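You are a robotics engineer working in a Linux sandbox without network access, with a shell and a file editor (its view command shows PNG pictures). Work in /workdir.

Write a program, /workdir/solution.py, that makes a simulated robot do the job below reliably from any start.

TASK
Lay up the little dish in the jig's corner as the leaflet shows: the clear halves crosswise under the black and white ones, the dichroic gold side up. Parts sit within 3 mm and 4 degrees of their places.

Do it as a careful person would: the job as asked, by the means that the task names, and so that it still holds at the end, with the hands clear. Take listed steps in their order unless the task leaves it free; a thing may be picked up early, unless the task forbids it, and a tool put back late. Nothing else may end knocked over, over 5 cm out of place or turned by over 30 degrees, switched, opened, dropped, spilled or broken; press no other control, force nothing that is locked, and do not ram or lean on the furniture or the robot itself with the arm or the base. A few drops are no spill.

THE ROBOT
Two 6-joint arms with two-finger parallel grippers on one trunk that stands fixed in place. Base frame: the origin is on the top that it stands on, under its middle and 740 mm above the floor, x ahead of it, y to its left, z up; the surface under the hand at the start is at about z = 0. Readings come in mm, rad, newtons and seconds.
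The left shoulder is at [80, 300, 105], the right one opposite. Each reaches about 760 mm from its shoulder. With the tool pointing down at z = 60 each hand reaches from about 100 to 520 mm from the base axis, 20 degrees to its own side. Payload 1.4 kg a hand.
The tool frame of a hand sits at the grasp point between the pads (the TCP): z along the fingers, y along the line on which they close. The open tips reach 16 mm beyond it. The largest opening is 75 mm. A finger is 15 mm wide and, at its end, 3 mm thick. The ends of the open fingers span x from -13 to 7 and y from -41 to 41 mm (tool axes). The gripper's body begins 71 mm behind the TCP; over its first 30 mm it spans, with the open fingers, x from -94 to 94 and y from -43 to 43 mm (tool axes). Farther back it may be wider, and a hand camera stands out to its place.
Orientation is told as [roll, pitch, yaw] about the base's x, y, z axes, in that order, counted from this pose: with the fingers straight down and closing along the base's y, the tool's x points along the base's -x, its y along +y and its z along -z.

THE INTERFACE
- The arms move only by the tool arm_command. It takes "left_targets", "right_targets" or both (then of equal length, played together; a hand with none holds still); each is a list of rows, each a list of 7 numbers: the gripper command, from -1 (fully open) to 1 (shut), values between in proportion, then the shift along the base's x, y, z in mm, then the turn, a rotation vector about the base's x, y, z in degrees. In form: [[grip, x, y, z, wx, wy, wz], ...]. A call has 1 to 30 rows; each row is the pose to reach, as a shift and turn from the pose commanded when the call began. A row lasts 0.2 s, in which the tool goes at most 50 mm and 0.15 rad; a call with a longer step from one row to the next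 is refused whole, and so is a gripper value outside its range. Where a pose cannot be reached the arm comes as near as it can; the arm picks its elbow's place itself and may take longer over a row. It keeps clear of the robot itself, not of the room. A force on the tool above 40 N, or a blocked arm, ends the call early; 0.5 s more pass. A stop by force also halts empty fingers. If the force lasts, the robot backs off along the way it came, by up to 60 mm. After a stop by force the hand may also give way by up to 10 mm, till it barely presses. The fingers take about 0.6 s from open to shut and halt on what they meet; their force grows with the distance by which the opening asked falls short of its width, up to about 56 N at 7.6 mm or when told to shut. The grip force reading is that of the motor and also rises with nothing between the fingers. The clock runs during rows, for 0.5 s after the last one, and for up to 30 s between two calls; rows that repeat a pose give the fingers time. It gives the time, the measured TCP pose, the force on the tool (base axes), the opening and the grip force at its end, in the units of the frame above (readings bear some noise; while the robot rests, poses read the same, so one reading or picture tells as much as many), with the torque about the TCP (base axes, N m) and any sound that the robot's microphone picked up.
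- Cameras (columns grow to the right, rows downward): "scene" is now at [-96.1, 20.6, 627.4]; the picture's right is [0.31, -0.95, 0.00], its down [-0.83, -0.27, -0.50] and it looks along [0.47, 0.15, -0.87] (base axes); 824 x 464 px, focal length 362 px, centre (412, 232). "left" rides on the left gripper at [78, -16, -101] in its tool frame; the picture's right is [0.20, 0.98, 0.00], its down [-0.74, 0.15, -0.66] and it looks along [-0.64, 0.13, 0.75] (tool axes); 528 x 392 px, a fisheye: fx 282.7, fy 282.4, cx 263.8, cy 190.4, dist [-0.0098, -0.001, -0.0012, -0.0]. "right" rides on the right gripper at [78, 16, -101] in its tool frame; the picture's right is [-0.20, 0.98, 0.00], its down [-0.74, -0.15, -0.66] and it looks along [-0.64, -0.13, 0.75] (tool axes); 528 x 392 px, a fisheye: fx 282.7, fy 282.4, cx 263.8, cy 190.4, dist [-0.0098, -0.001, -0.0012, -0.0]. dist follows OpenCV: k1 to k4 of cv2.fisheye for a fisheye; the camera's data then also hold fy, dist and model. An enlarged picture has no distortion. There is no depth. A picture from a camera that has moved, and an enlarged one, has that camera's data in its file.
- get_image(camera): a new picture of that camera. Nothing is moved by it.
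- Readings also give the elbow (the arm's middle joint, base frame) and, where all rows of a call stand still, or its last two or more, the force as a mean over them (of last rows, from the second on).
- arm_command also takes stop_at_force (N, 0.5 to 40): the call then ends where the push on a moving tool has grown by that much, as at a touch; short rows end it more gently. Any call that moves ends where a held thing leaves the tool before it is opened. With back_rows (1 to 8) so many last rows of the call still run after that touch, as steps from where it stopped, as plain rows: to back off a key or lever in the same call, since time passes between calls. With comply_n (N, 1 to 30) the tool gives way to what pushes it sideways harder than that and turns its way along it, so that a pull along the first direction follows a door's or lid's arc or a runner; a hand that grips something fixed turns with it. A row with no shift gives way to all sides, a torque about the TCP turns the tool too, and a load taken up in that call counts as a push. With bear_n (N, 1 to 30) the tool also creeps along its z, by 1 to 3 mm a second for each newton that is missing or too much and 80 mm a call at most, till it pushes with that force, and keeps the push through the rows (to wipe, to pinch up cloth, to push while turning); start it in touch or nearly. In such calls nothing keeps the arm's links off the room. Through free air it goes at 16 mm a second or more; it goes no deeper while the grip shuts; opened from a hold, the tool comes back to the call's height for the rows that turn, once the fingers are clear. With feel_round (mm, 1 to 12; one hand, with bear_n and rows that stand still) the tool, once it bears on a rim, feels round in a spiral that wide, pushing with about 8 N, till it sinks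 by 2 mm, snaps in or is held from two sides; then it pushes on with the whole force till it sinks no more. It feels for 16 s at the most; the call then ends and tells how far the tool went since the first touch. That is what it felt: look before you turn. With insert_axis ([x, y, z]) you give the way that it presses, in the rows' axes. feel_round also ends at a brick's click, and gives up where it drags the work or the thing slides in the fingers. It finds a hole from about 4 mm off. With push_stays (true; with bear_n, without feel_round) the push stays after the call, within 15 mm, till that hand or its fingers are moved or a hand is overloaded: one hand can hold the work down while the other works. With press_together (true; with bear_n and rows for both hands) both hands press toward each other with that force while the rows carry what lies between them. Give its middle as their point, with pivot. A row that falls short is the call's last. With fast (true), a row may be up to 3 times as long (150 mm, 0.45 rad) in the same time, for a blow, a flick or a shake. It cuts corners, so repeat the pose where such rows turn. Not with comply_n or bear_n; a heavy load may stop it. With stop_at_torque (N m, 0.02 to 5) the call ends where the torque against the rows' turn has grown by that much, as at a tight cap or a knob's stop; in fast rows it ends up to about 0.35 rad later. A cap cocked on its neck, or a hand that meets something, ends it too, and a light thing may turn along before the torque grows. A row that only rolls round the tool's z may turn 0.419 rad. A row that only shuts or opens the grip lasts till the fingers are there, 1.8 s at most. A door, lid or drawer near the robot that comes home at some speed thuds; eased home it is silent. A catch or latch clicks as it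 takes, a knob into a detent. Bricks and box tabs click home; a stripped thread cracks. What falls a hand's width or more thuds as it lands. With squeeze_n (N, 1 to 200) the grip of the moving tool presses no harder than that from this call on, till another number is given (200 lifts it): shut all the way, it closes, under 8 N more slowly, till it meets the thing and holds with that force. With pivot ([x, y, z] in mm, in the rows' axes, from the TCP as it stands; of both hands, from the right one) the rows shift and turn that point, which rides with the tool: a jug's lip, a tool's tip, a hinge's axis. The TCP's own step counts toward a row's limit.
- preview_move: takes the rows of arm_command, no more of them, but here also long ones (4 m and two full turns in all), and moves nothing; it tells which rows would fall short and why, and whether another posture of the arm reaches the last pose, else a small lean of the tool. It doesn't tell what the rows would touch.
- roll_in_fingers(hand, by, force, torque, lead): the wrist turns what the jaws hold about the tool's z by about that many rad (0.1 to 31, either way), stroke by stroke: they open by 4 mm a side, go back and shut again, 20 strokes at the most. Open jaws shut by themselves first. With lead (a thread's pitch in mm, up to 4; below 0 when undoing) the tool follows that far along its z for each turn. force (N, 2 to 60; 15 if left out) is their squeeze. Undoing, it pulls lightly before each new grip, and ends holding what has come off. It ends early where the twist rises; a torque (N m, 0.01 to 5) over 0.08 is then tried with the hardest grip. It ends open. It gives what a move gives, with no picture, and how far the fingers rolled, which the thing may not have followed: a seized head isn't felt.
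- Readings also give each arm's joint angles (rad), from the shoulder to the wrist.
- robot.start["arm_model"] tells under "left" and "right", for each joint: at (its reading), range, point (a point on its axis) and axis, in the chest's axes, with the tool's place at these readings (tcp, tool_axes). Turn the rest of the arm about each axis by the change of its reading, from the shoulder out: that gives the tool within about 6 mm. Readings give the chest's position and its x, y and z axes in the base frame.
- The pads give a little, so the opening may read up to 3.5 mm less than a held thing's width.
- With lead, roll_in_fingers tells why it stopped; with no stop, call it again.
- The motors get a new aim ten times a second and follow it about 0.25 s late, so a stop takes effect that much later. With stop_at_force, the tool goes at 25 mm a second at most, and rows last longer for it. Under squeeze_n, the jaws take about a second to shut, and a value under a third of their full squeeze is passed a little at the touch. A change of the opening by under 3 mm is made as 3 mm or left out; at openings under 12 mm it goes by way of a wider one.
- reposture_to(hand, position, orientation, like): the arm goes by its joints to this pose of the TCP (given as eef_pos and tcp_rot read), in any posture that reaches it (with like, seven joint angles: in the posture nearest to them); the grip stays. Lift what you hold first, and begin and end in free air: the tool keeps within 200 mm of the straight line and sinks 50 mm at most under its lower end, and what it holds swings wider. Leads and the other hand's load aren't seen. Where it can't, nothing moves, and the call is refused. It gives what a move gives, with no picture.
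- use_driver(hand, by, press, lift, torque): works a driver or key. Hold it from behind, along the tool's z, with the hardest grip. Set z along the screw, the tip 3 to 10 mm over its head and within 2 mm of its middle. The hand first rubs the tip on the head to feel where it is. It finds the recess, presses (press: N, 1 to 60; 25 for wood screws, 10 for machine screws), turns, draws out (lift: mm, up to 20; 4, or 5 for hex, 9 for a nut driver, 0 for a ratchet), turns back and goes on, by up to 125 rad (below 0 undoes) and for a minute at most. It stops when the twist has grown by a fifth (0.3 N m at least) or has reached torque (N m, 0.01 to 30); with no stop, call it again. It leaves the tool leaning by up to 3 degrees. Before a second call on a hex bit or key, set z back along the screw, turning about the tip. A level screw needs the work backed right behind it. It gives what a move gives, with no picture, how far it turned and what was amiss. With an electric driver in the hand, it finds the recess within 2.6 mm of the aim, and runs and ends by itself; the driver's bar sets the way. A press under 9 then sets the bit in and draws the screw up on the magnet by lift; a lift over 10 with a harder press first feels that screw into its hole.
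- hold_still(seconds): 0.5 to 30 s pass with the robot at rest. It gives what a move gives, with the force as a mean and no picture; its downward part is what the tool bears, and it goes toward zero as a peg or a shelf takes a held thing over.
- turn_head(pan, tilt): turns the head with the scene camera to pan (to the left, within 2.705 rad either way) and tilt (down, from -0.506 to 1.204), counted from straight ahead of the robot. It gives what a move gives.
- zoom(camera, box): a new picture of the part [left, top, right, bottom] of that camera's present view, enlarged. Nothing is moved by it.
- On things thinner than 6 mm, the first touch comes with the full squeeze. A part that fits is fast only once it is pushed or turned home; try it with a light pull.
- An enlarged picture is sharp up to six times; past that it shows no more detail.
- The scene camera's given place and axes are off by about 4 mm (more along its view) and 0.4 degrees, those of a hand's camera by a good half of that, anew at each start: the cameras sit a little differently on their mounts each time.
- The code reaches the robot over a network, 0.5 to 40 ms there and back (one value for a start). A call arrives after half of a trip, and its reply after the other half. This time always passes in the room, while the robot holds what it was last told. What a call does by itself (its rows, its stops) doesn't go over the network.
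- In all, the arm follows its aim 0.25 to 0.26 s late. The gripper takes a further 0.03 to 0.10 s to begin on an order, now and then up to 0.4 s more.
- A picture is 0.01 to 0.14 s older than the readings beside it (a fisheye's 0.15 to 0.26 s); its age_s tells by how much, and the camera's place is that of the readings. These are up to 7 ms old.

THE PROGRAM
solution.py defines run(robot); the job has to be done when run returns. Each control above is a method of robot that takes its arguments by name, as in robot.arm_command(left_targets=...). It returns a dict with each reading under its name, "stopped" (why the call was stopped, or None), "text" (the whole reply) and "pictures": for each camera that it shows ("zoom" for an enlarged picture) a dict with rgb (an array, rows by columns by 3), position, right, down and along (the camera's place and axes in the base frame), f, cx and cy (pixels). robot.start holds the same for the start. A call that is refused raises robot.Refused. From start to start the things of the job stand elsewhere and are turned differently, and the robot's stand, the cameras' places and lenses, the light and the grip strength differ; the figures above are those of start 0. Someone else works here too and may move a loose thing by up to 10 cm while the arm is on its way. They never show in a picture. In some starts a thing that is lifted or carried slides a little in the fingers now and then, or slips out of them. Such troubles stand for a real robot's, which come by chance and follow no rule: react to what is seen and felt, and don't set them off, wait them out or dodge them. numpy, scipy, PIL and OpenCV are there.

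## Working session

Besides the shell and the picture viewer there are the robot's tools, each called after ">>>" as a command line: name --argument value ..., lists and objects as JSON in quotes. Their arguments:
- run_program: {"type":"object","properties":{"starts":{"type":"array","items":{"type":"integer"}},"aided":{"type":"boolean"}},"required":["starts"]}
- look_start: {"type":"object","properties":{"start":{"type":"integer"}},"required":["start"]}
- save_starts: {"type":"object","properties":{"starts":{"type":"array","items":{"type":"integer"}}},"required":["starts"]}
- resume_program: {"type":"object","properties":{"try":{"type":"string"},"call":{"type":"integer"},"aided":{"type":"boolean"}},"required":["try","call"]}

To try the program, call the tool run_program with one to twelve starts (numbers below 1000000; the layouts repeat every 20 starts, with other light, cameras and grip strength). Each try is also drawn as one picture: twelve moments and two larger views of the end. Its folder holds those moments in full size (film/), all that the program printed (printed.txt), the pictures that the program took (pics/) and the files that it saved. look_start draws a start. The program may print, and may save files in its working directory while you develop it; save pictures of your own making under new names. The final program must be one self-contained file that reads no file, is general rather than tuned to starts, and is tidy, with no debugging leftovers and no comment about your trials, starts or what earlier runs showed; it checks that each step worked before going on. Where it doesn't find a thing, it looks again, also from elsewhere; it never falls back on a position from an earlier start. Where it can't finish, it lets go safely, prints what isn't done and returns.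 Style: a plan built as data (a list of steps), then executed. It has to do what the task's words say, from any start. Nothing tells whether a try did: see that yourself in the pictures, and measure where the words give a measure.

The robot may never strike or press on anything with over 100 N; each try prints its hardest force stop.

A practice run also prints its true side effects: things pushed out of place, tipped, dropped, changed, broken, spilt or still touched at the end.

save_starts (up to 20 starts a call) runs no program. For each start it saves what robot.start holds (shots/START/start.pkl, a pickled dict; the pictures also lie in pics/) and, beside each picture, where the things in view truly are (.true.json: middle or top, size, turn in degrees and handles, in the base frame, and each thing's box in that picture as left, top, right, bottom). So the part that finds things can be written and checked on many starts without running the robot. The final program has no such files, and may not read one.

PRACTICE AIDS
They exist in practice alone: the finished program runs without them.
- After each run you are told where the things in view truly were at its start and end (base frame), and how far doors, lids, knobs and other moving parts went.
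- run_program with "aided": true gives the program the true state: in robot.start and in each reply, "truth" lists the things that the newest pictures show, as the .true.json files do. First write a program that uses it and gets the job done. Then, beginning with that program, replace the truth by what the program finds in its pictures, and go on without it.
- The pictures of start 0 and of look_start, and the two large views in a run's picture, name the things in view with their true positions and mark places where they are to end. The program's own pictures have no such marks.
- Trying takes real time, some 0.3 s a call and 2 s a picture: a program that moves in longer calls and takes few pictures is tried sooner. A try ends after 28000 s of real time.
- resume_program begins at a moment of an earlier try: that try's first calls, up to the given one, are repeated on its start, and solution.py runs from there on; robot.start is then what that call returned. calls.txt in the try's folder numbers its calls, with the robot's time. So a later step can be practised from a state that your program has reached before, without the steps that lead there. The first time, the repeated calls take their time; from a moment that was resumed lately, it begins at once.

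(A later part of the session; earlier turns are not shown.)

```bash
cd /workdir && ls && wc -l src/*.py && cat src/00_head.py src/10_geometry.py
```

```text
build.py
dev
pics
runs
shots
solution.py
src
start0
   15 src/00_head.py
  222 src/10_geometry.py
  114 src/20_fixtures.py
   95 src/25_survey.py
   65 src/30_kinematics.py
  175 src/40_arm.py
  249 src/50_pieces.py
  182 src/55_bench.py
  243 src/60_work.py
  164 src/70_job.py
 1524 total
"""Lays up the little glass dish in the jig's corner.

The head camera finds the jig and the two rests. The arms' readings are only rough, so near the work each
hand matches the jig's or a rest's edges in its own camera and steers its fingertips by that.
"""
from contextlib import suppress
from copy import copy
from dataclasses import dataclass
from itertools import combinations, product

import cv2
import numpy as np
from scipy.spatial.transform import Rotation


# ---------------------------------------------------------------- geometry (mm; 4 x 4 poses)

def pose(rotation=np.eye(3), position=(0, 0, 0)):
    T = np.eye(4)
    T[:3, :3], T[:3, 3] = rotation, position
    return T


def turn(vector):
    """Rotation matrix of a rotation vector (rad)."""
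    return cv2.Rodrigues(np.asarray(vector, float))[0]


def turn_vector(rotation):
    return Rotation.from_matrix(rotation).as_rotvec()


def flat(x, y, yaw=0.0, z=0.0):
    """A level pose; yaw in degrees."""
    return pose(turn([0, 0, np.radians(yaw)]), (x, y, z))


def yaw_of(T):
    return np.degrees(np.arctan2(T[1, 0], T[0, 0]))


def wrap(angle, period=360.0):
    return (angle + period / 2) % period - period / 2


def inverse(T):
    return pose(T[:3, :3].T, -T[:3, :3].T @ T[:3, 3])


def carry(T, points):
    return np.asarray(points, float) @ T[:3, :3].T + T[:3, 3]


def nudge(v):
    """The pose of a small shift (v[:3], mm) and turn (v[3:], degrees)."""
    return pose(turn(np.radians(v[3:])), v[:3])


def gap(goal, T):
    """Shift (mm) and turn (degrees) from T to goal, in the axes that both are given in."""
    return np.r_[goal[:3, 3] - T[:3, 3], np.degrees(turn_vector(goal[:3, :3] @ T[:3, :3].T))]


def moved(T, step):
    """T shifted and turned about its own origin; the reverse of gap."""
    return pose(turn(np.radians(step[3:])) @ T[:3, :3], T[:3, 3] + step[:3])


def raised(T, height):
    return pose(T[:3, :3], T[:3, 3] + [0, 0, height])


def norm(v):
    return np.linalg.norm(v, axis=-1)


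def box_corners(xs, ys, zs):
    return np.array([(x, y, z) for x in xs for y in ys for z in zs], float)


def spread(*deviations):
    return np.diag(np.square(np.hstack(deviations), dtype=float))


def robust_fit(residuals, prior, scale, start=None, rounds=5):
    """Gauss-Newton with Cauchy weights; prior is the unknowns' covariance about zero.

    Returns the unknowns, the residuals and the unknowns' covariance."""
    x, pull = np.zeros(len(prior)) if start is None else start, np.linalg.inv(prior)
    for _ in range(rounds):
        r = residuals(x)
        J = np.column_stack([(residuals(x + 0.01 * e) - r) / 0.01 for e in np.eye(len(x))])
        w = 0.1 / (scale ** 2 + r ** 2)
        covariance = np.linalg.inv(J.T @ (J * w[:, None]) + pull)
        x = x - covariance @ (J.T @ (w * r) + pull @ x)
    return x, residuals(x), covariance


# ---------------------------------------------------------------- pictures

def blueness(rgb):
    return (rgb[..., 2] - (rgb[..., 0] + rgb[..., 1]) / 2) / (rgb.sum(-1) + 30)


def ramp(value, low, high):
    return np.clip((value - low) / (high - low), 0, 1)


def blur(image, sigma):
    return cv2.GaussianBlur(image, (0, 0), sigma)


class View:
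    """A picture with its lens, its camera's pose and a mask of what isn't hidden."""

    def __init__(self, picture):
        self.rgb = picture["rgb"].astype(np.float32)
        self.focal = np.array([picture["f"], picture.get("fy", picture["f"])])
        self.centre = np.array([picture["cx"], picture["cy"]])
        self.fisheye = picture["dist"] if picture.get("model") == "fisheye" else None
        u, _, vt = np.linalg.svd(np.column_stack([picture[k] for k in ("right", "down", "along")]))
        self.pose = pose(u @ vt, picture["position"])
        self.free = np.ones(self.rgb.shape[:2], bool)
        if self.fisheye is not None:
            v, u = np.indices(self.free.shape)
            self.free[np.hypot(u - self.centre[0], v - self.centre[1]) > 0.98 * self.focal[0]] = False

    def _stretch(self, angle):
        return 1 + sum(k * angle ** (2 * i + 2) for i, k in enumerate(self.fisheye))

    def pixels(self, points, camera=None):
        p = carry(inverse(self.pose if camera is None else camera), points)
        if self.fisheye is None:
            xy = p[..., :2] / np.maximum(p[..., 2:], 1e-3)
        else:
            r = np.hypot(p[..., 0], p[..., 1]) + 1e-9
            angle = np.minimum(np.arctan2(r, p[..., 2]), 1.5)
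            xy = p[..., :2] * (angle * self._stretch(angle) / r)[..., None]
        return xy * self.focal + self.centre

    def rays(self, pixels, camera=None):
        xy = (np.asarray(pixels, float) - self.centre) / self.focal
        r = norm(xy) + 1e-9
        angle = np.arctan(r) if self.fisheye is None else r
        if self.fisheye is not None:
            for _ in range(3):
                angle = r / self._stretch(np.minimum(angle, 1.5))
        d = np.concatenate([xy * (np.sin(angle) / r)[..., None], np.cos(angle)[..., None]], -1)
        return d @ (self.pose if camera is None else camera)[:3, :3].T

    def covered(self, bodies, margin):
        """The mask of convex bodies, each given by its corners, with a margin in pixels."""
        mask = np.zeros(self.free.shape, np.uint8)
        for corners in bodies:
            i, j = np.triu_indices(len(corners), 1)
            points = np.vstack([corners[i] + t * (corners[j] - corners[i]) for t in (0, 0.25, 0.5, 0.75, 1)])
            hull = cv2.convexHull(np.clip(self.pixels(points), -5000, 5000).round().astype(np.int32))
            cv2.fillConvexPoly(mask, hull, 1)
            cv2.polylines(mask, [hull], True, 1, 2 * margin + 1)
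        return mask > 0

    def without(self, mask):
        view = copy(self)
        view.free = self.free & ~mask
        return view

    def shows(self, pixels, border=3):
        h, w = self.free.shape
        inside = (pixels >= border).all(-1) & (pixels < [w - 1 - border, h - 1 - border]).all(-1)
        u, v = np.clip(pixels[..., 0], 0, w - 1), np.clip(pixels[..., 1], 0, h - 1)
        return inside & self.free[v.round().astype(int), u.round().astype(int)]

    def scale(self, point):
        """Pixels to the millimetre at a point."""
        return self.focal[0] / norm(point - self.pose[:3, 3])

    def on_level(self, rays, z):
        """Where rays from the camera reach the height z."""
        return self.pose[:3, 3] + rays * (z - self.pose[2, 3]) / np.minimum(rays[..., 2:], -1e-3)

    def top_view(self, image, frame, half, grain):
        """The x-y plane of frame, to half (x, y) about its origin: the image and its mask, [row y, column x]."""
        x, y = np.meshgrid(*(np.arange(-int(h / grain), int(h / grain) + 1) * grain for h in half))
        px, per_cell = self.pixels(carry(frame, np.stack([x, y, 0 * x], -1))), grain * self.scale(frame[:3, 3])
        return sample(blur(image, 0.4 * per_cell) if per_cell > 1.3 else image, px), self.shows(px, 1)


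def sample(image, pixels):
    q = np.clip(pixels, -10, 10000).astype(np.float32)
    return cv2.remap(image, q[..., 0], q[..., 1], cv2.INTER_LINEAR, borderMode=cv2.BORDER_REPLICATE)


def profiles(image, pixels, normals, offsets, span=1.5):
    """The image's values along each normal, averaged over span pixels to either side."""
    lines, across = pixels[:, None] + offsets[:, None] * normals[:, None], normals[:, None, ::-1] * [1, -1]
    return np.mean([sample(image, lines + side * across) for side in np.linspace(-span, span, int(span / 0.75) + 1)], 0)


def strongest(strength, offsets, reach):
    """Each row's peak, nearer ones preferred: its offset, its index and its height (zero if it is no peak)."""
    k = np.clip((strength * np.exp(-0.5 * (offsets / reach) ** 2)).argmax(1), 1, len(offsets) - 2)
    a, b, c = (strength[np.arange(len(k)), k + d] for d in (-1, 0, 1))
    between = np.clip(0.5 * (a - c) / np.minimum(a - 2 * b + c, -1e-6), -1, 1)
    return offsets[k] + between * (offsets[1] - offsets[0]), k, b * (b >= a) * (b >= c)


def find_edges(image, pixels, normals, reach, least, lines=False):
    """Near each pixel, the steepest rise along its normal (or the darkest line), and whether it is over least."""
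    offsets = np.arange(-reach - 1.5, reach + 1.51, 0.5)
    v = profiles(image, pixels, normals, offsets)
    offset, k, height = strongest((v[:, 6:] + v[:, :-6]) / 2 - v[:, 3:-3] if lines else v[:, 5:-1] - v[:, 1:-5], offsets[3:-3], reach)
    ok = height > least
    if lines:
        ok &= np.abs(v[np.arange(len(k)), k + 6] - v[np.arange(len(k)), k]) < 1.5 * height
    return pixels + offset[:, None] * normals, ok


def edge_normals(view, edge, camera=None):
    """Pixels of an edge's points (rows of place and direction), with unit normals to their right."""
    px = view.pixels(edge[:, :3], camera)
    t = view.pixels(edge[:, :3] + 0.5 * edge[:, 3:], camera) - px
    return px, (t / (norm(t)[:, None] + 1e-9))[:, ::-1] * [-1, 1]


def outline(view, corners, camera=None, spacing=2.5):
    """Points on the outline of a convex body's picture, with their outward normals in the picture."""
    px = view.pixels(corners, camera)
    ring = cv2.convexHull(px.astype(np.float32), returnPoints=False).ravel()
    edge = []
    for a, b in zip(corners[ring], corners[np.roll(ring, -1)]):
        n = max(1, int(norm(b - a) / spacing))
        edge += [(*(a + (b - a) * (k + 0.5) / n), *((b - a) / norm(b - a))) for k in range(n)]
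    edge = np.array(edge)
    at, normals = edge_normals(view, edge, camera)
    return edge[:, :3], normals * np.sign(((at - px.mean(0)) * normals).sum(1))[:, None]
```

```bash
cd /workdir && cat src/20_fixtures.py src/25_survey.py
```

```text
# ---------------------------------------------------------------- the jig and the rests

# Red less blue of each stuff, roughly: it tells which way an edge between two of them rises.
TABLE, WOOD, PAPER, METAL, MAT = -70, 75, 45, 0, 1
PAPER_TOP, FENCE_TOP, MAT_TOP, RIB_TOP = 12.0, 17.4, 12.0, 19.0
REST_BOXES = [((-135, -62, 0.5), (135, 62, MAT_TOP - 0.2), WOOD), ((-130, -57, MAT_TOP - 0.2), (130, 57, MAT_TOP), MAT)]
# The jig's origin is the fence's inner corner; x runs along one fence, -y along the other.
JIG_BOXES = [((-24.6, -142.5, 0.5), (142.5, 24.6, PAPER_TOP - 0.2), WOOD),
             ((0, -140, PAPER_TOP - 0.2), (140, 0, PAPER_TOP), PAPER),
             ((-21.7, 0, PAPER_TOP - 0.2), (120.5, 21.7, FENCE_TOP), METAL),
             ((-21.7, -120.5, PAPER_TOP - 0.2), (0, 0, FENCE_TOP), METAL)]
JIG_LINES = [((100.8, 0), (100.8, -100.8)), ((0, -100.8), (100.8, -100.8))]
JIG_SCREWS = [(-10.6, 10.6, 17.9), (105.5, 10.6, 17.9), (-10.6, -105.5, 17.9), (132.5, 12.7, 12.3), (-12.7, -132.5, 12.3)]
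SCREW_RADIUS = 2.9


def along(a, b, z, spacing=3.0):
    """Points on a level line, each followed by the line's direction."""
    a, b = np.array(a, float), np.array(b, float)
    n = max(2, int(norm(b - a) / spacing))
    return [(*(a + (b - a) * (k + 0.5) / n), z, *((b - a) / norm(b - a)), 0) for k in range(n)]


def around(centre, radius, n):
    """Points on a level circle, each followed by the circle's direction."""
    angles = np.arange(n) * 2 * np.pi / n
    return [(*(centre + radius * np.array([c, s, 0])), -s, c, 0) for c, s in zip(np.cos(angles), np.sin(angles))]


def round_rectangle(low, high, z, spacing=3.0):
    ring = [low[:2], (high[0], low[1]), high[:2], (low[0], high[1]), low[:2]]
    return [p for a, b in zip(ring, ring[1:]) for p in along(a, b, z, spacing)]


JIG_MARKS = ([p for a, b in JIG_LINES for p in along(a, b, PAPER_TOP)]
             + [p for screw in JIG_SCREWS for p in around(screw, SCREW_RADIUS, 12)])


class Fixture:
    """The jig or a rest: boxes whose edges are matched to a picture."""

    def __init__(self, name, boxes, where, marks=()):
        self.name, self.pose = name, where
        self.low, self.high, self.stuff = (np.array(v, float) for v in zip(*boxes))
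        self.edges = np.array([p for low, high in zip(self.low, self.high)
                               for z in (high[2], low[2])[:1 if high[2] - low[2] < 1 else 2]
                               for p in round_rectangle(low, high, z)])
        self.marks = np.reshape(marks, (-1, 6))
        # Blocks that bear the pieces (pose and size). Till the pieces show where the ribs are, one stands for all.
        self.ribs = [(flat(0, 0, z=MAT_TOP), (260, 114, RIB_TOP - MAT_TOP))] if name == "rest" else []

    @property
    def centre(self):
        return carry(self.pose, (self.low[0] + self.high[0]) / 2)

    def distance(self, point):
        """How far a point is outside the outline, seen from above; negative inside."""
        p = carry(inverse(self.pose), point)[..., :2]
        return np.maximum(self.low[0, :2] - p, p - self.high[0, :2]).max(-1)

    def blocks(self):
        """All its boxes, each as the pose of the underside's middle and a size."""
        boxes = [(flat(*(low + high)[:2] / 2, z=low[2]), high - low) for low, high in zip(self.low, self.high)]
        return [(self.pose @ where, size) for where, size in boxes + self.ribs]

    def _cast(self, origin, rays):
        rays = np.where(np.abs(rays) < 1e-9, 1e-9, rays)[:, None]
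        a, b = (self.low - origin) / rays, (self.high - origin) / rays
        enter, leave = np.minimum(a, b).max(-1), np.maximum(a, b).min(-1)
        depth = np.where((enter <= leave) & (enter > 0), enter, np.inf)
        return np.where(np.isfinite(depth.min(1)), self.stuff[depth.argmin(1)], TABLE), depth.min(1)

    def _edges(self, view, camera, outline_only):
        """The edge points that a camera at this pose (in the fixture's frame) should see."""
        px, normals = edge_normals(view, self.edges, camera)
        keep = view.shows(px, 4)
        points, px, normals = self.edges[keep, :3], px[keep], normals[keep]
        eye = camera[:3, 3]
        far_a, a, b, far_b = (self._cast(eye, view.rays(px + k * normals, camera))[0] for k in (-2.5, -0.2, 0.2, 2.5))
        reach, step = norm(points - eye), b - a
        keep = (self._cast(eye, (points - eye) / reach[:, None])[1] > reach - 0.3) & (np.abs(step) > 25)
        keep &= np.maximum(np.abs(far_a - a), np.abs(far_b - b)) <= 0.3 * np.abs(step)
        if outline_only:
            keep &= (a == TABLE) | (b == TABLE)
        return points[keep], px[keep], normals[keep] * np.sign(step[keep])[:, None], np.abs(step[keep])

    def match(self, view, camera_at, prior, reaches, slack=0.8):
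        """Fits the unknowns of camera_at(unknowns), the camera's pose in the fixture's frame.

        Returns them, their covariance and how many of the expected edge points agree (count, share)."""
        warmth = blur(view.rgb[..., 0] - view.rgb[..., 2], 0.7)
        lightness = blur(view.rgb.mean(2), 0.5)
        off_table = -300 * ramp(blueness(blur(view.rgb, 1)), 0.04, 0.12).astype(np.float32)
        x = np.zeros(len(prior))
        for reach in reaches:
            coarse = reach > 5
            points, px, normals, step = self._edges(view, camera_at(x), coarse)
            if len(points) < 12:
                return x, prior, 0, 0.0
            found, ok = find_edges(off_table if coarse else warmth, px, normals, reach, step * (0.45 if coarse else 0.1))
            points, found, normals, expected = points[ok], found[ok], normals[ok], len(px)
            if len(self.marks) and not coarse:
                px, across = edge_normals(view, self.marks, camera_at(x))
                dark, ok = find_edges(lightness, px, across, reach, 3, lines=True)
                ok &= view.shows(px)
                points, found, normals = (np.vstack([a, b[ok]]) for a, b in
                                          ((points, self.marks[:, :3]), (found, dark), (normals, across)))
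                expected += ok.sum()
            x, misses, covariance = robust_fit(
                lambda v: ((view.pixels(points, camera_at(v)) - found) * normals).sum(1), prior, reach / 8, x)
        count = int((np.abs(misses) < slack).sum())
        return x, covariance, count, count / expected


# ---------------------------------------------------------------- finding them with the head camera

TABLE_MIDDLE, TABLE_HALF, SURVEY_GRAIN = flat(300, 0, z=11), (260, 800), 2.0


def stuff_maps(rgb, seen):
    """How much each cell of a top view looks like table, wood, mat and paper."""
    blue = blueness(rgb)
    table, warm = ramp(blue, 0.04, 0.1) * seen, ramp(-blue, 0.035, 0.075) * seen
    level = rgb.sum(2) / np.median(rgb[table > 0.9].sum(1))
    return table, warm, (1 - table) * (1 - warm) * seen * ramp(-level, -0.95, -0.8), (1 - table) * seen * ramp(level, 0.95, 1.15)


def grid(half, grain, yaw):
    """The coordinates of a square kernel's cells in axes turned by yaw."""
    x, y = np.meshgrid(*[np.arange(-int(half / grain), int(half / grain) + 1) * grain] * 2)
    c, s = np.cos(np.radians(yaw)), np.sin(np.radians(yaw))
    return c * x + s * y, c * y - s * x


def mean_over(mask):
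    return (mask / mask.sum()).astype(np.float32)


def correlate(image, kernel):
    return cv2.filter2D(image.astype(np.float32), -1, kernel.astype(np.float32), borderType=cv2.BORDER_CONSTANT)


def jig_score(maps, yaw):
    table, warm, _, light = maps
    x, y = grid(135, SURVEY_GRAIN, yaw)
    d = np.maximum(abs(x), abs(y)) - 83.5
    board, paper, fence = mean_over(d < -1), mean_over((d < 0) & (x > -57) & (y < 57)), mean_over((d < 0) & ((x < -60) | (y > 60)))
    return (correlate(table, mean_over((d > 3) & (d < 12)) - 2 * board) + correlate(warm, 0.5 * paper - 0.3 * fence)
            + correlate(light, 0.5 * board))


def rest_score(maps, yaw):
    table, warm, dark, _ = maps
    x, y = grid(165, SURVEY_GRAIN, yaw)
    d = np.maximum(abs(x) - 135, abs(y) - 62)
    board = mean_over(d < -1)
    return (correlate(table, mean_over((d > 3) & (d < 12)) - 2 * board) + correlate(warm, mean_over((d < 0) & (d > -5)) - 0.5 * board)
            + correlate(dark, 0.5 * mean_over(d < -6)))


def peaks(scores, yaws, frame, grain, apart, count):
    """The best poses in a stack of score maps (one a yaw, centred on frame), with their scores."""
    best, found = scores.max(0), []
    for _ in range(count):
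        row, column = np.unravel_index(best.argmax(), best.shape)
        x, y = (np.array([column, row]) - np.array(best.shape[::-1]) // 2) * grain
        found.append((frame @ flat(x, y, yaws[scores[:, row, column].argmax()]), best[row, column]))
        cv2.circle(best, (int(column), int(row)), int(apart / grain), -99, -1)
    return found


def guess_fixtures(view):
    """Likely jigs and rests in a picture of the whole table, the best first."""
    maps = stuff_maps(*view.top_view(view.rgb, TABLE_MIDDLE, TABLE_HALF, SURVEY_GRAIN))
    ground, guesses = raised(TABLE_MIDDLE, -TABLE_MIDDLE[2, 3]), []
    for name, boxes, marks, score, yaws, count in (("jig", JIG_BOXES, JIG_MARKS, jig_score, range(0, 360, 5), 2),
                                                   ("rest", REST_BOXES, (), rest_score, range(0, 180, 4), 4)):
        scores = np.array([score(maps, yaw) for yaw in yaws])
        middle = flat(*np.add(*boxes[0][:2])[:2] / 2)
        guesses += [Fixture(name, boxes, where @ inverse(middle), marks)
                    for where, value in peaks(scores, yaws, ground, SURVEY_GRAIN, 110, count) if value > 0.7]
    return guesses


def zoom_on(robot, view, points):
    """An enlarged picture of the part of the head camera's view that holds these points."""
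    px, size = view.pixels(points), np.array(view.free.shape[::-1])
    half = size / 2 * np.clip((np.ptp(px, axis=0) / size).max(), 1 / 6, 1)
    centre = np.clip((px.min(0) + px.max(0)) / 2, half, size - half)
    return View(robot.zoom(camera="scene", box=[int(v) for v in (*(centre - half), *(centre + half))])["pictures"]["zoom"])


def find_fixtures(robot, view, known):
    """The further jigs and rests in the head camera's view whose edges bear a closer look."""
    found = list(known)
    for guess in guess_fixtures(view):
        alike = sum(other.name == guess.name for other in found)
        if alike == (1 if guess.name == "jig" else 2) or not all(40 < f.distance(guess.centre) < 700 for f in found):
            continue
        close = zoom_on(robot, view, carry(guess.pose, box_corners(*zip(guess.low[0] - 25, guess.high[0] + 25))))
        x, _, count, share = guess.match(close, lambda v: inverse(guess.pose @ flat(*v)) @ close.pose,
                                         spread(8, 8, 4), (16, 8, 5, 4, 3), slack=1.6)
        guess.pose = guess.pose @ flat(*x)
        note("fixture", name=guess.name, at=guess.centre[:2], yaw=yaw_of(guess.pose), x=x, count=count, share=share)  #DEV
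        if count > 80 and share > 0.2:
            found.append(guess)
    return found[len(known):]
```

```bash
cd /workdir && cat src/30_kinematics.py src/40_arm.py
```

```text
# ---------------------------------------------------------------- an arm's joints

TIP = pose(position=(1, 0, 16))  # the middle between the fingertips, in the tool frame
TOOL_DOWN = np.diag([-1.0, 1.0, -1.0])
JOINTS = [0, 1, 3, 4, 5, 6]  # the readings that belong to real joints


def tip_reading(reply, side):
    rotation = Rotation.from_euler("xyz", reply[side + "_tcp_rot"]).as_matrix() @ TOOL_DOWN
    return pose(rotation, reply[side + "_eef_pos"]) @ TIP


class Linkage:
    """Forward and inverse kinematics of the fingertips, from the arm's model."""

    def __init__(self, start, side):
        model = start["arm_model"][side]
        chest = pose(np.array(start["chest axes"]).T, start["chest position"])
        self.home, self.limits = np.array(model["at"])[JOINTS], np.array(model["range"])[JOINTS]
        self.points = carry(chest, np.array(model["point"])[JOINTS])
        axes = np.array(model["axis"])[JOINTS] @ chest[:3, :3].T
        self.axes = axes / norm(axes)[:, None]
        self.tip = tip_reading(start, side)
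        self.base = self.points[0] * [1, 1, 0]
        self.span = norm(self.points[2] - self.points[1]) + norm(self.points[3] - self.points[2])

    def forward(self, q):
        """The tips' pose, the Jacobian (mm and degrees a radian) and the joints' places."""
        T, axes, points = np.eye(4), [], []
        for axis, point, angle in zip(self.axes, self.points, q - self.home):
            axes.append(T[:3, :3] @ axis)
            points.append(carry(T, point))
            R = turn(axis * angle)
            T = T @ pose(R, point - R @ point)
        T, axes, points = T @ self.tip, np.array(axes), np.array(points)
        return T, np.hstack([np.cross(axes, T[:3, 3] - points), np.degrees(axes)]).T, points

    def solve(self, goal, seed=None):
        """Joint angles for a pose of the tips (limits aside), or None."""
        if seed is None:
            seed = self.home.copy()
            out = goal[:3, 3] - self.base
            bearing = np.arctan2(out[1], out[0])
            roll = np.radians(wrap(yaw_of(goal) + 180 - np.degrees(bearing)))
            seed[[0, 5]] = bearing * np.sign(self.axes[0, 2]), roll * np.sign(self.axes[5, 2])
        q, weights = np.array(seed, float), np.array([1, 1, 1, 4, 4, 4])
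        for _ in range(25):
            T, J, _ = self.forward(q)
            miss, J = gap(goal, T) * weights, J * weights[:, None]
            if norm(miss) < 0.02:
                return q
            step = np.linalg.solve(J.T @ J + 20 * np.eye(6), J.T @ miss)
            q = q + step * min(1, 0.4 / np.abs(step).max())
        return None

    def room(self, goal):
        """How far (rad) the posture for a pose stays from the joints' limits and from a straight arm."""
        q = self.solve(goal)
        if q is None:
            return -1.0
        points = self.forward(q)[2]
        bend = 2 * np.arccos(min(1.0, norm(points[3] - points[1]) / self.span))
        return min((q - self.limits[:, 0]).min(), (self.limits[:, 1] - q).min(), (bend - 0.3) / 2)


# ---------------------------------------------------------------- an arm, steered by its own camera

FRICTION = np.radians([0.05, 0.14, 0.08, 0.06, 0.07, 0.06])  # how far each joint's aim is made to lead it
FINGER = [(0, (-5.3, 5.6), 2.8), (-18, (-21.2, 6.4), 5.4), (-71, (-71, 8), 24)]  # sections: z, x span, thickness
PAD_OVERHANG = 1.6  # the fingers touch this much before their seen ends do
PALM = box_corners((-95, 11), (-65, 65), (-82, -126))
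LOST = spread([15] * 3, [4] * 3)  # the doubt about a pose that only the readings tell
TRAVEL_HEIGHT, PARK_BEARING = 48.0, 55.0


class Trouble(Exception):
    """A step didn't work."""


def finger(opening, side, sections):
    return np.vstack([box_corners(xs, (side * opening / 2, side * (opening / 2 + thickness)), (z - PAD_OVERHANG,))
                      for z, xs, thickness in sections])


def pointing_down(x, y, z, yaw):
    """Fingertips at a place; at yaw 0 they close along y and the camera is on the robot's side."""
    return flat(x, y, yaw, z) @ pose(TOOL_DOWN)


class Arm:
    """Poses are those of the fingertips in the base frame: the readings, corrected by the last picture."""

    def __init__(self, robot, side):
        self.robot, self.side, self.linkage = robot, side, Linkage(robot.start, side)
        self.reply, self.joints, self.grip = robot.start, self.linkage.home, -1.0
        self.lead, self.bias, self.doubt = np.zeros(6), np.zeros(6), LOST
        self.mount = inverse(self.linkage.tip) @ View(robot.start["pictures"][side]).pose
        self.mount_known, self.landmark, self.parked, self.load = False, None, False, None
        self.strain = 0.0  # how much of the downward way asked for the hand hasn't gone

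    @property
    def pose(self):
        return self.linkage.forward(self.joints + self.bias)[0]

    @property
    def opening(self):
        return self.reply[self.side + "_opening"]

    def _command(self, rows, **options):
        rows = [[float(v) for v in (self.grip, *row)] for row in rows]
        try:
            self.reply = self.robot.arm_command(**{self.side + "_targets": rows}, **options)
        except self.robot.Refused as refusal:
            raise Trouble(f"a move was refused: {refusal}")
        joints = self.linkage.solve(tip_reading(self.reply, self.side), np.array(self.reply[self.side + "_joint angles"])[JOINTS])
        note("move", side=self.side, last=np.array(rows[-1]), n=len(rows), stopped=self.reply["stopped"], reply=self.reply)  #DEV
        self.joints = self.joints if joints is None else joints

    def follow(self, path):
        """Plays poses as rows, each joint's aim leading by its friction."""
        def aim(q, lead):
            return self.linkage.forward(q - self.bias + lead)[0] @ inverse(TIP)

        start, q, lead, rows = self.pose, self.joints + self.bias, self.lead, []
        origin = aim(q, lead)
        for goal in path:
            following = self.linkage.solve(goal, q)
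            if following is None:
                raise Trouble("out of reach")
            lead = np.where(np.abs(following - q) > 7e-4, FRICTION * np.sign(following - q), lead)
            q = following
            rows.append(gap(aim(q, lead), origin))
        self._command(rows + rows[-1:])
        self.lead, way = lead, gap(self.pose, start)
        way = norm(way[:3]) + 2 * norm(way[3:])
        self.doubt = self.doubt + spread([0.8 + 0.025 * way] * 3, [0.15 + 0.005 * way] * 3)
        self.strain += self.pose[2, 3] - path[-1][2, 3]
        if self.load and not self.holds(self.load.width):
            raise Trouble(f"the {self.load.piece.kind.name} slipped out of the fingers")
        if self.reply["stopped"]:
            raise Trouble(f"a move was stopped: {self.reply['stopped']}")

    def holds(self, width):
        return abs(self.opening - (width - 0.8)) < 2.5

    def _line(self, goal, stride):
        """Poses on a straight line to goal that keeps off the arm's base, the wrist turning as its joints can."""
        start, q = self.pose, self.joints + self.bias
        end = self.linkage.solve(goal)
        if end is None:
            raise Trouble("out of reach")
        n = int(np.ceil(max(norm(goal[:3, 3] - start[:3, 3]) / stride, np.abs(end - q).sum() / 0.16,
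                            norm(gap(goal, start)[3:]) / 6, 0.5)))
        path = []
        for t in np.arange(1, n + 1) / n:
            T = self.linkage.forward(q + t * (end - q))[0]
            out = start[:3, 3] + t * (goal[:3, 3] - start[:3, 3]) - self.linkage.base
            out[:2] *= max(1, min(190, norm((T[:3, 3] - self.linkage.base)[:2])) / norm(out[:2]))
            path.append(pose(T[:3, :3], self.linkage.base + out))
        return path

    def go(self, goal, within=1.0, tries=3, stride=20.0):
        """Moves straight to goal, then corrects by the readings."""
        self.parked = False
        for k in range(tries):
            miss = gap(goal, self.pose)
            if k and norm(miss[:3]) < within and norm(miss[3:]) < 0.7 * within:
                break
            path = self._line(goal, stride)
            while len(path) > 28:
                self.follow(path[:24])
                path = self._line(goal, stride)
            self.follow(path)

    def rise(self, height):
        if self.pose[2, 3] < height - 4:
            self.go(raised(self.pose, height - self.pose[2, 3]), tries=1, stride=12)

    def travel(self, goal):
        """Goes to goal, or to a safe height over it, by way of that height."""
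        height = max(TRAVEL_HEIGHT, min(self.pose[2, 3], goal[2, 3]))
        self.rise(height)
        self.go(raised(goal, max(0, height - goal[2, 3])), 3, 2)

    def park(self):
        """Swings outward, clear of the work and of the head camera's view."""
        if not self.parked:
            bearing = PARK_BEARING * np.sign(self.linkage.base[1])
            self.rise(80)
            self.go(flat(*self.linkage.base[:2], bearing) @ pointing_down(205, 0, 125, 0), tries=1, stride=30)
            self.parked = True

    def set_grip(self, opening, **options):
        self.grip = float(np.clip(1 - opening / 37.5, -1, 1))
        self._command(np.zeros((3, 6)), **options)

    def picture(self):
        """The hand camera's view, with the hand masked."""
        view = View(self.robot.get_image(camera=self.side)["pictures"][self.side])
        if not self.mount_known and self.opening > 70:
            self._find_mount(view)
        tips = self.pose
        view.pose = tips @ self.mount
        parts = [PALM] + [finger(self.opening, side, part) for side in (-1, 1) for part in (FINGER[:2], FINGER[1:])]
        return view.without(view.covered([carry(tips, part) for part in parts], 4))

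    def _find_mount(self, view):
        """Measures where the camera really sits, from the outline of the open fingers."""
        image, shift = blur(view.rgb[..., 2], 0.6), np.zeros(3)
        for reach in (16, 10, 5, 3, 2):
            sides = [outline(view, finger(self.opening, side, FINGER[:2]) + shift, self.mount, 1.2) for side in (-1, 1)]
            points, normals = (np.vstack(v) for v in zip(*sides))
            points, keep = points - shift, points[:, 2] - shift[2] > FINGER[1][0]
            found, ok = find_edges(image, view.pixels(points + shift, self.mount), normals, reach, 10)
            ok &= keep
            shift, misses, _ = robust_fit(lambda v: ((view.pixels(points + v, self.mount) - found) * normals).sum(1)[ok],
                                          spread(4, 4, 4), reach / 8, shift)
        share = (np.abs(misses) < 0.6).sum() / keep.sum()
        note("mount", side=self.side, shift=shift, share=share)  #DEV
        if share > 0.6:
            self.mount, self.mount_known = pose(position=-shift) @ self.mount, True

    def look(self, fixtures, cover):
        """Takes a picture and corrects the arm's pose by the first fixture that matches; cover holds bodies to ignore."""
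        view, tips = self.picture(), self.pose
        bare = view.without(view.covered(cover, 5))
        for fixture in fixtures:
            doubt = self.doubt if fixture is self.landmark else self.doubt + LOST
            near = np.trace(doubt[:3, :3]) < 40
            attempts = [(doubt, (14, 8, 4, 3, 3))] * int(near) + [(doubt + near * LOST, (40, 30, 20, 12, 6, 4, 3, 3))]
            for prior, reaches in attempts:
                step, doubt, count, share = fixture.match(
                    bare, lambda v: inverse(fixture.pose) @ moved(tips, v) @ self.mount, prior, reaches)
                q = self.linkage.solve(moved(tips, step), self.joints + self.bias)
                note("look", side=self.side, name=fixture.name, step=step, sd=np.sqrt(np.diag(doubt)), count=count, share=share, tips=moved(tips, step), mount=self.mount, fixture=fixture.pose, opening=self.opening, cover=cover)  #DEV
                if count > 50 and share > 0.3 and q is not None:
                    self.bias, self.doubt, self.landmark = q - self.joints, doubt, fixture
                    view.pose = self.pose @ self.mount
                    return view
        raise Trouble(f"the {self.side} hand can't make out where it is")
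```

```bash
cd /workdir && cat src/50_pieces.py
```

```text
# ---------------------------------------------------------------- the pieces and how they look

NEUTRAL = np.array([1.30, 1.116, 0.69], np.float32)  # grey, in units of the blue table's colour
GRAIN = 0.7  # mm between the samples across a piece's edge
SLOPES = np.array(sorted(product(np.sinh(np.linspace(-2.4, 2.4, 41)) / 7, repeat=2), key=lambda s: np.hypot(*s)))


def slab(size, grow=0.0):
    """The corners of a box that stands on its frame's x-y plane."""
    x, y = size[0] / 2 + grow, size[1] / 2 + grow
    return box_corners((-x, x), (-y, y), (0, size[2]))


def footprint(length, width, spacing=5.0):
    """Points that cover a rectangle."""
    return box_corners(*(np.linspace(-v / 2, v / 2, int(v / spacing) + 2) for v in (length, width)), (0,))


def tilt_of(T):
    return np.degrees(np.arccos(min(1.0, abs(T[2, 2]))))


def level_of(T, points):
    """The heights of a pose's x-y plane at points."""
    return T[2, 3] - (points[..., :2] - T[:2, 3]) @ T[:2, 2] / T[2, 2]


def height_map(blocks, points):
    """The height of the uppermost block at each point; the table is at zero."""
    heights = np.zeros(points.shape[:-1])
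    for where, size in blocks:
        top = level_of(where, points) + size[2]
        local = carry(inverse(where), np.concatenate([points[..., :2], top[..., None]], -1))
        heights = np.maximum(heights, top * (np.abs(local[..., :2]) < np.array(size[:2]) / 2).all(-1))
    return heights


@dataclass(frozen=True)
class Kind:
    """A sort of piece. Its frame has the origin in the middle of the underside and x along its length."""
    name: str
    size: tuple
    stuff: str

    @property
    def is_half(self):
        return self.size[0] > 75

    @property
    def is_round(self):
        return self.stuff == "turquoise"

    @property
    def period(self):
        """After how many degrees of turn it looks the same."""
        return 45 if self.is_round else 90 if self.size[0] == self.size[1] else 180

    @property
    def shape(self):
        """The corners of the part whose outline shows best."""
        radius, thickness = self.size[0] / 2, self.size[2]
        if self.is_round:
            return np.array([p[:3] for a in np.linspace(-1.2, 1.2, 7)
                             for p in around((0, 0, thickness / 2 * (1 + np.sin(a))), radius * np.cos(a), 16)])
        heights = {"black": (0, 1), "clear": (0.5,)}.get(self.stuff, (1,))
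        return box_corners((-radius, radius), (-self.size[1] / 2, self.size[1] / 2), np.multiply(heights, thickness))

    def ribs_under(self, T):
        """The ribs that bear it where it was laid out on a rest."""
        length, width, _ = self.size
        spots, size = (((-30, 30), (8, 30)) if self.is_half else ((-10, 10), (7, 16)) if length > 35
                       else ((0,), (length - 3, width - 3)))
        return [(flat(*T[:2, 3], yaw_of(T), MAT_TOP) @ flat(x, 0), (*size, RIB_TOP - MAT_TOP)) for x in spots]

    def settled(self, blocks, x, y, yaw):
        """The pose in which it comes to rest on the blocks: the one that leaves its middle lowest."""
        whole = footprint(2, 2) if self.is_round else footprint(self.size[0] - 4, self.size[1] - 4, 4)
        slopes, slope = SLOPES[:1] if self.is_round else SLOPES, np.zeros(2)
        for _ in range(2):
            points = whole / np.hypot(1, [*slope, 0])
            heights = (height_map(blocks, carry(flat(x, y, yaw), points)) - slopes @ points[:, :2].T).max(1).round(1)
            slope = slopes[heights.argmin()]
            if norm(slope) < 0.15:
                break
        return flat(x, y, yaw, heights.min()) @ pose(turn(np.arctan([slope[1], -slope[0], 0])))


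class Sight:
    """What a view shows of one kind of piece: an image that rises inward across the piece's outline."""

    def __init__(self, view, kind, fixtures, others=(), blank=None):
        self.kind = kind
        table = blueness(blur(view.rgb, 2)) > 0.07
        light = np.median(view.rgb[table], 0) * NEUTRAL if table.sum() > 200 else view.rgb.mean()
        r, g, b = np.moveaxis(blur(view.rgb, 0.6) / light, 2, 0)
        grey, pale, gold, green = (r + g + b) / 3, np.minimum(r, b), (g - b) / (g + 0.15), (g - r) / (g + 0.15)
        # The image, its rise at the outline, half the samples that the rise takes, and where the stuff may be.
        self.image, self.rise, self.way, self.stuff = {
            "clear": (np.log((2 * r + g) / 3 + 0.05), 0.008, 2, grey > 0),
            "black": (-np.log(grey + 0.05), 0.2, 3, grey < 0.56),
            "white": (np.log(pale + 0.05), 0.13, 3, (pale > 0.9) & (r < 1.1 * b)),
            "gold": (gold, 0.25, 2, gold > 0.38),
            "turquoise": (green, 0.2, 3, green > 0.26)}[kind.stuff]
        self.span = 8.0 if kind.stuff == "clear" else 4.0 if kind.is_half else 1.0  # mm along the edge to average
        self.ground = table | view.covered([carry(f.pose, box_corners(*zip(f.low[0], f.high[0]))) for f in fixtures], 5)
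        self.view = view.without(self._clutter(view, fixtures, others, blank)) if kind.stuff == "clear" else view

    def _clutter(self, view, fixtures, others, blank):
        """Clear glass is faint: masks all other edges. The jig's drawn lines are taken out by a view of it empty."""
        jig = fixtures[0]
        scale = view.scale(min((f.centre for f in fixtures), key=lambda c: norm(c - view.pose[:3, 3])))
        mask = (np.hypot(*np.gradient(blur(self.image, 0.4 * scale))) * scale > 0.17).astype(np.uint8)
        mask = cv2.dilate(mask, np.ones((2 * int(scale) + 1,) * 2, np.uint8))
        rim = np.array(round_rectangle(*self.kind.shape[[0, -1]], self.kind.size[2] / 2))
        known = [(f.pose, f.edges if blank else np.vstack([f.edges, f.marks])) for f in fixtures]
        for where, edges in known + [(other.pose, rim) for other in others if other.kind == self.kind]:
            ends = np.stack([view.pixels(carry(where, edges[:, :3] + k * edges[:, 3:])) for k in (-1.5, 1.5)], 1)
            cv2.polylines(mask, list(np.clip(ends, -5000, 5000).round().astype(np.int32)), False, 1, int(3.5 * scale))
        if blank:
            spots = view.on_level(view.rays(np.dstack(np.indices(mask.shape)[::-1])), PAPER_TOP)
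            on_lines = np.abs((carry(inverse(jig.pose), spots) * [1, -1, 0]).max(2) - JIG_LINES[0][0][0]) < 4
            lines = np.log(blur(2 * blank.rgb[..., 0] + blank.rgb[..., 1], 0.6) + 15)
            self.image = self.image - on_lines * sample(lines - blur(lines, 4 * scale), blank.pixels(spots))
        return (mask > 0) | view.covered([other.body() for other in others if other.kind != self.kind], 4)

    def _strength(self, v, seen, way):
        """How much of an edge there is at each sample of rows that run inward; from one up it is beyond doubt."""
        def at(k):
            return np.roll(v, -k, 1)

        rise = at(way) - at(-way)
        if self.kind.stuff != "clear":
            return rise / self.rise * np.sqrt(self.way / way)
        # Glass shows as a thin dark line or a slight, sharp step; a shadow's slope is neither.
        line = (at(2) + at(-2)) / 2 - v
        step = at(2) - at(-2) - np.maximum(at(5) - at(2), at(-2) - at(-5))
        noise = np.median(np.abs(line[seen])) if seen.any() else 1.0
        return np.maximum(line, 0.7 * step) / np.clip(NZ * noise, self.rise, 0.03)

    def guesses(self, frame, radius, yaws):
        """Poses in the x-y plane of frame, within radius, whose sides have the most edges near them."""
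        half = radius + np.hypot(*self.kind.size[:2]) / 2 + 6
        (image, seen), (stuff, _) = (self.view.top_view(v.astype(np.float32), frame, (half, half), GRAIN) for v in (self.image, self.stuff))
        layers, n = np.dstack([image, seen, stuff]).astype(np.float32), len(image)
        cells = [int(round(v / GRAIN)) for v in self.kind.size[:2]]
        slack, span, scores = 2 if cells[1] > 20 else 1, int(self.span / GRAIN) * 2 + 1, []
        for yaw in yaws:
            M = cv2.getRotationMatrix2D((n // 2, n // 2), yaw, 1)
            image, seen, stuff = cv2.split(cv2.warpAffine(layers, M, (n, n)))
            total = 0
            for quarter in range(4):  # each side in turn, as the left one
                depth, length = cells[::-1] if quarter % 2 else cells
                free = cv2.blur(np.ascontiguousarray(np.rot90(seen, quarter)), (3, span)) > 0.7
                strength = self._strength(cv2.blur(np.ascontiguousarray(np.rot90(image, quarter)), (1, span)), free, self.way)
                votes = cv2.dilate(ramp(strength, 0.6, 1) * free, np.ones((1, 2 * slack + 1)))
                votes = cv2.blur(votes - 0.4 * free * (1 - votes), (1, length))
                total = total + np.rot90(np.roll(votes, depth // 2, 1), -quarter) * length / (2 * sum(cells))
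            total = blur(total.astype(np.float32), slack) - 2 * ramp(cv2.blur((1 - stuff) * seen, tuple(cells)), 0.4, 0.9)
            scores.append(cv2.warpAffine(total, M, (n, n), flags=cv2.WARP_INVERSE_MAP | cv2.INTER_LINEAR))
        outside = np.hypot(*grid(half, GRAIN, 0)) > radius
        return [T for T, score in peaks(np.array(scores) - 9 * outside, yaws, frame, GRAIN, 8, 4) if score > 0.05]

    def _across(self, T, reach, way):
        """Points of the outline at T, their inward normals, and pixels, edge strengths and visibility along those."""
        points, outward = outline(self.view, carry(T, self.kind.shape), spacing=2.5 if self.kind.is_half else 1.0)
        px, scale, n = self.view.pixels(points), self.view.scale(T[:3, 3]), int(reach / GRAIN) + 1
        offsets = np.arange(-n - 5, n + 6) * GRAIN * scale
        v = profiles(self.image, px, -outward, offsets, self.span * scale)
        seen = profiles(self.view.free.astype(np.float32), px, -outward, offsets, self.span * scale) > 0.7
        seen &= self.view.shows(px)[:, None] | (np.abs(px - self.view.centre) < self.view.centre - 4).all(1)[:, None]
        seen &= np.roll(seen, 1, 1) & np.roll(seen, -1, 1)
        seen[:, :5] = seen[:, -5:] = False
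        return points, px, -outward, offsets[5:-5], (self._strength(v, seen, way) * seen)[:, 5:-5], seen[:, 5:-5]

    def fit(self, T, prior, reaches=(6, 4, 2.5, 1.5)):
        """The pose near T whose outline lies on the picture's edges; prior is the doubt about T in its own axes."""
        x = np.zeros(6)
        for reach in reaches:
            points, px, inward, offsets, strength, _ = self._across(T @ nudge(x), reach, 1)
            offset, _, height = strongest(np.minimum(strength, 1 + 0.2 * strength), offsets, offsets[-1])
            points, found, ok = carry(inverse(T @ nudge(x)), points), px + offset[:, None] * inward, height > 0.7
            x = robust_fit(lambda v: ((self.view.pixels(carry(T @ nudge(v), points)) - found) * inward).sum(1)[ok],
                           prior, offsets[-1] / 6, x, 3)[0]
        return T @ nudge(x)

    def votes(self, T):
        """The shares of the outline that speak for and against a piece at T; the rest is hidden."""
        _, px, inward, offsets, strength, seen = self._across(T, 6, self.way)
        middle = len(offsets) // 2
        votes, seen = ramp(strength[:, middle - 1:middle + 2].max(1), 0.6, 1), seen[:, middle]
        within = self.view.pixels(carry(raised(T, 0.8 * self.kind.size[2]), 0.65 * footprint(*self.kind.size[:2], 3)))
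        for mask, spots in ((self.stuff, within[self.view.shows(within)]), (self.ground, (px + 1.3 * offsets[0] * inward)[seen])):
            if len(spots) and sample(mask.astype(np.float32), spots[None]).mean() < 0.45:
                return 0.0, 1.0
        return (votes * seen).mean(), ((1 - votes) * seen).mean()

    def fit_resting(self, blocks, T):
        """Like fit, for a piece that lies on the blocks about where T is."""
        for _ in range(2):
            resting = self.kind.settled(blocks, *T[:2, 3], yaw_of(T))
            resting[:2, 3] = self.view.on_level(T[:3, 3] - self.view.pose[:3, 3], resting[2, 3])[:2]
            lean = 0.2 + min(tilt_of(resting) / 5, 3)
            T = self.fit(resting, spread(5, 5, lean / 2, lean, lean, 0.01 if self.kind.is_round else 6))
            if norm(gap(T, resting)[:2]) < 1.5 or tilt_of(resting) < 1:
                break
        return T

    def find(self, blocks, near, radius, turns):
        """Poses within radius and turns (degrees) of near in which the piece may lie, the likeliest first."""
        kind, starts, middle = self.kind, [], self.kind.shape[:, 2].mean()
        turns = 0 if kind.is_round else min(turns, kind.period / 2)
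        for guess in self.guesses(flat(*near[:2, 3], yaw_of(near), near[2, 3] + middle), radius, np.arange(-turns, turns + 1, 3.0)):
            ray, heights = guess[:3, 3] - self.view.pose[:3, 3], range(27, -1, -3)
            options = [kind.settled(blocks, *self.view.on_level(ray, z + middle)[:2], yaw_of(guess)) for z in heights]
            options = [raised(T, z - T[2, 3]) for T, z in zip(options, heights) if abs(T[2, 3] - z) <= 2]
            if kind.is_half:  # a leaning one has another outline than the guess
                options.append(self.fit(raised(guess, -middle), spread(10, 10, 6, 20, 20, 8), (14, 10, 7, 5, 3)))
            for T in options:
                if all(norm(gap(T, other)) > 3.5 for other in starts):
                    starts.append(T)
        found = [self.fit_resting(blocks, T) for T in starts]
        return sorted(found, key=lambda T: np.dot(self.votes(T), (-1, 0.5)) - 0.002 * T[2, 3] + 0.005 * tilt_of(T))


NZ = 5.0


@dataclass(eq=False)
class Piece:
    kind: Kind
    pose: np.ndarray = None

    def body(self, grow=0.0):
        return carry(self.pose, slab(self.kind.size, grow))

    @property
    def block(self):
        return self.pose, self.kind.size

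    def lies_on(self, other):
        points = carry(self.pose, footprint(self.kind.size[0] - 4, self.kind.size[1] - 4))
        under = height_map([other.block], points)
        return (under > 0).any() and np.median((points[:, 2] - under)[under > 0]) > -1.6


CLEAR, BLACK, WHITE = (Kind(stuff + " half", (100, 50, 3), stuff) for stuff in ("clear", "black", "white"))
BROAD, SLIM = Kind("broad bar", (42, 12, 3), "gold"), Kind("slim bar", (42, 6, 3), "gold")
OBLONG, SQUARE = Kind("oblong", (27, 21, 3), "gold"), Kind("square", (14, 14, 3), "gold")
PEBBLE = Kind("pebble", (16, 16, 9), "turquoise")
```

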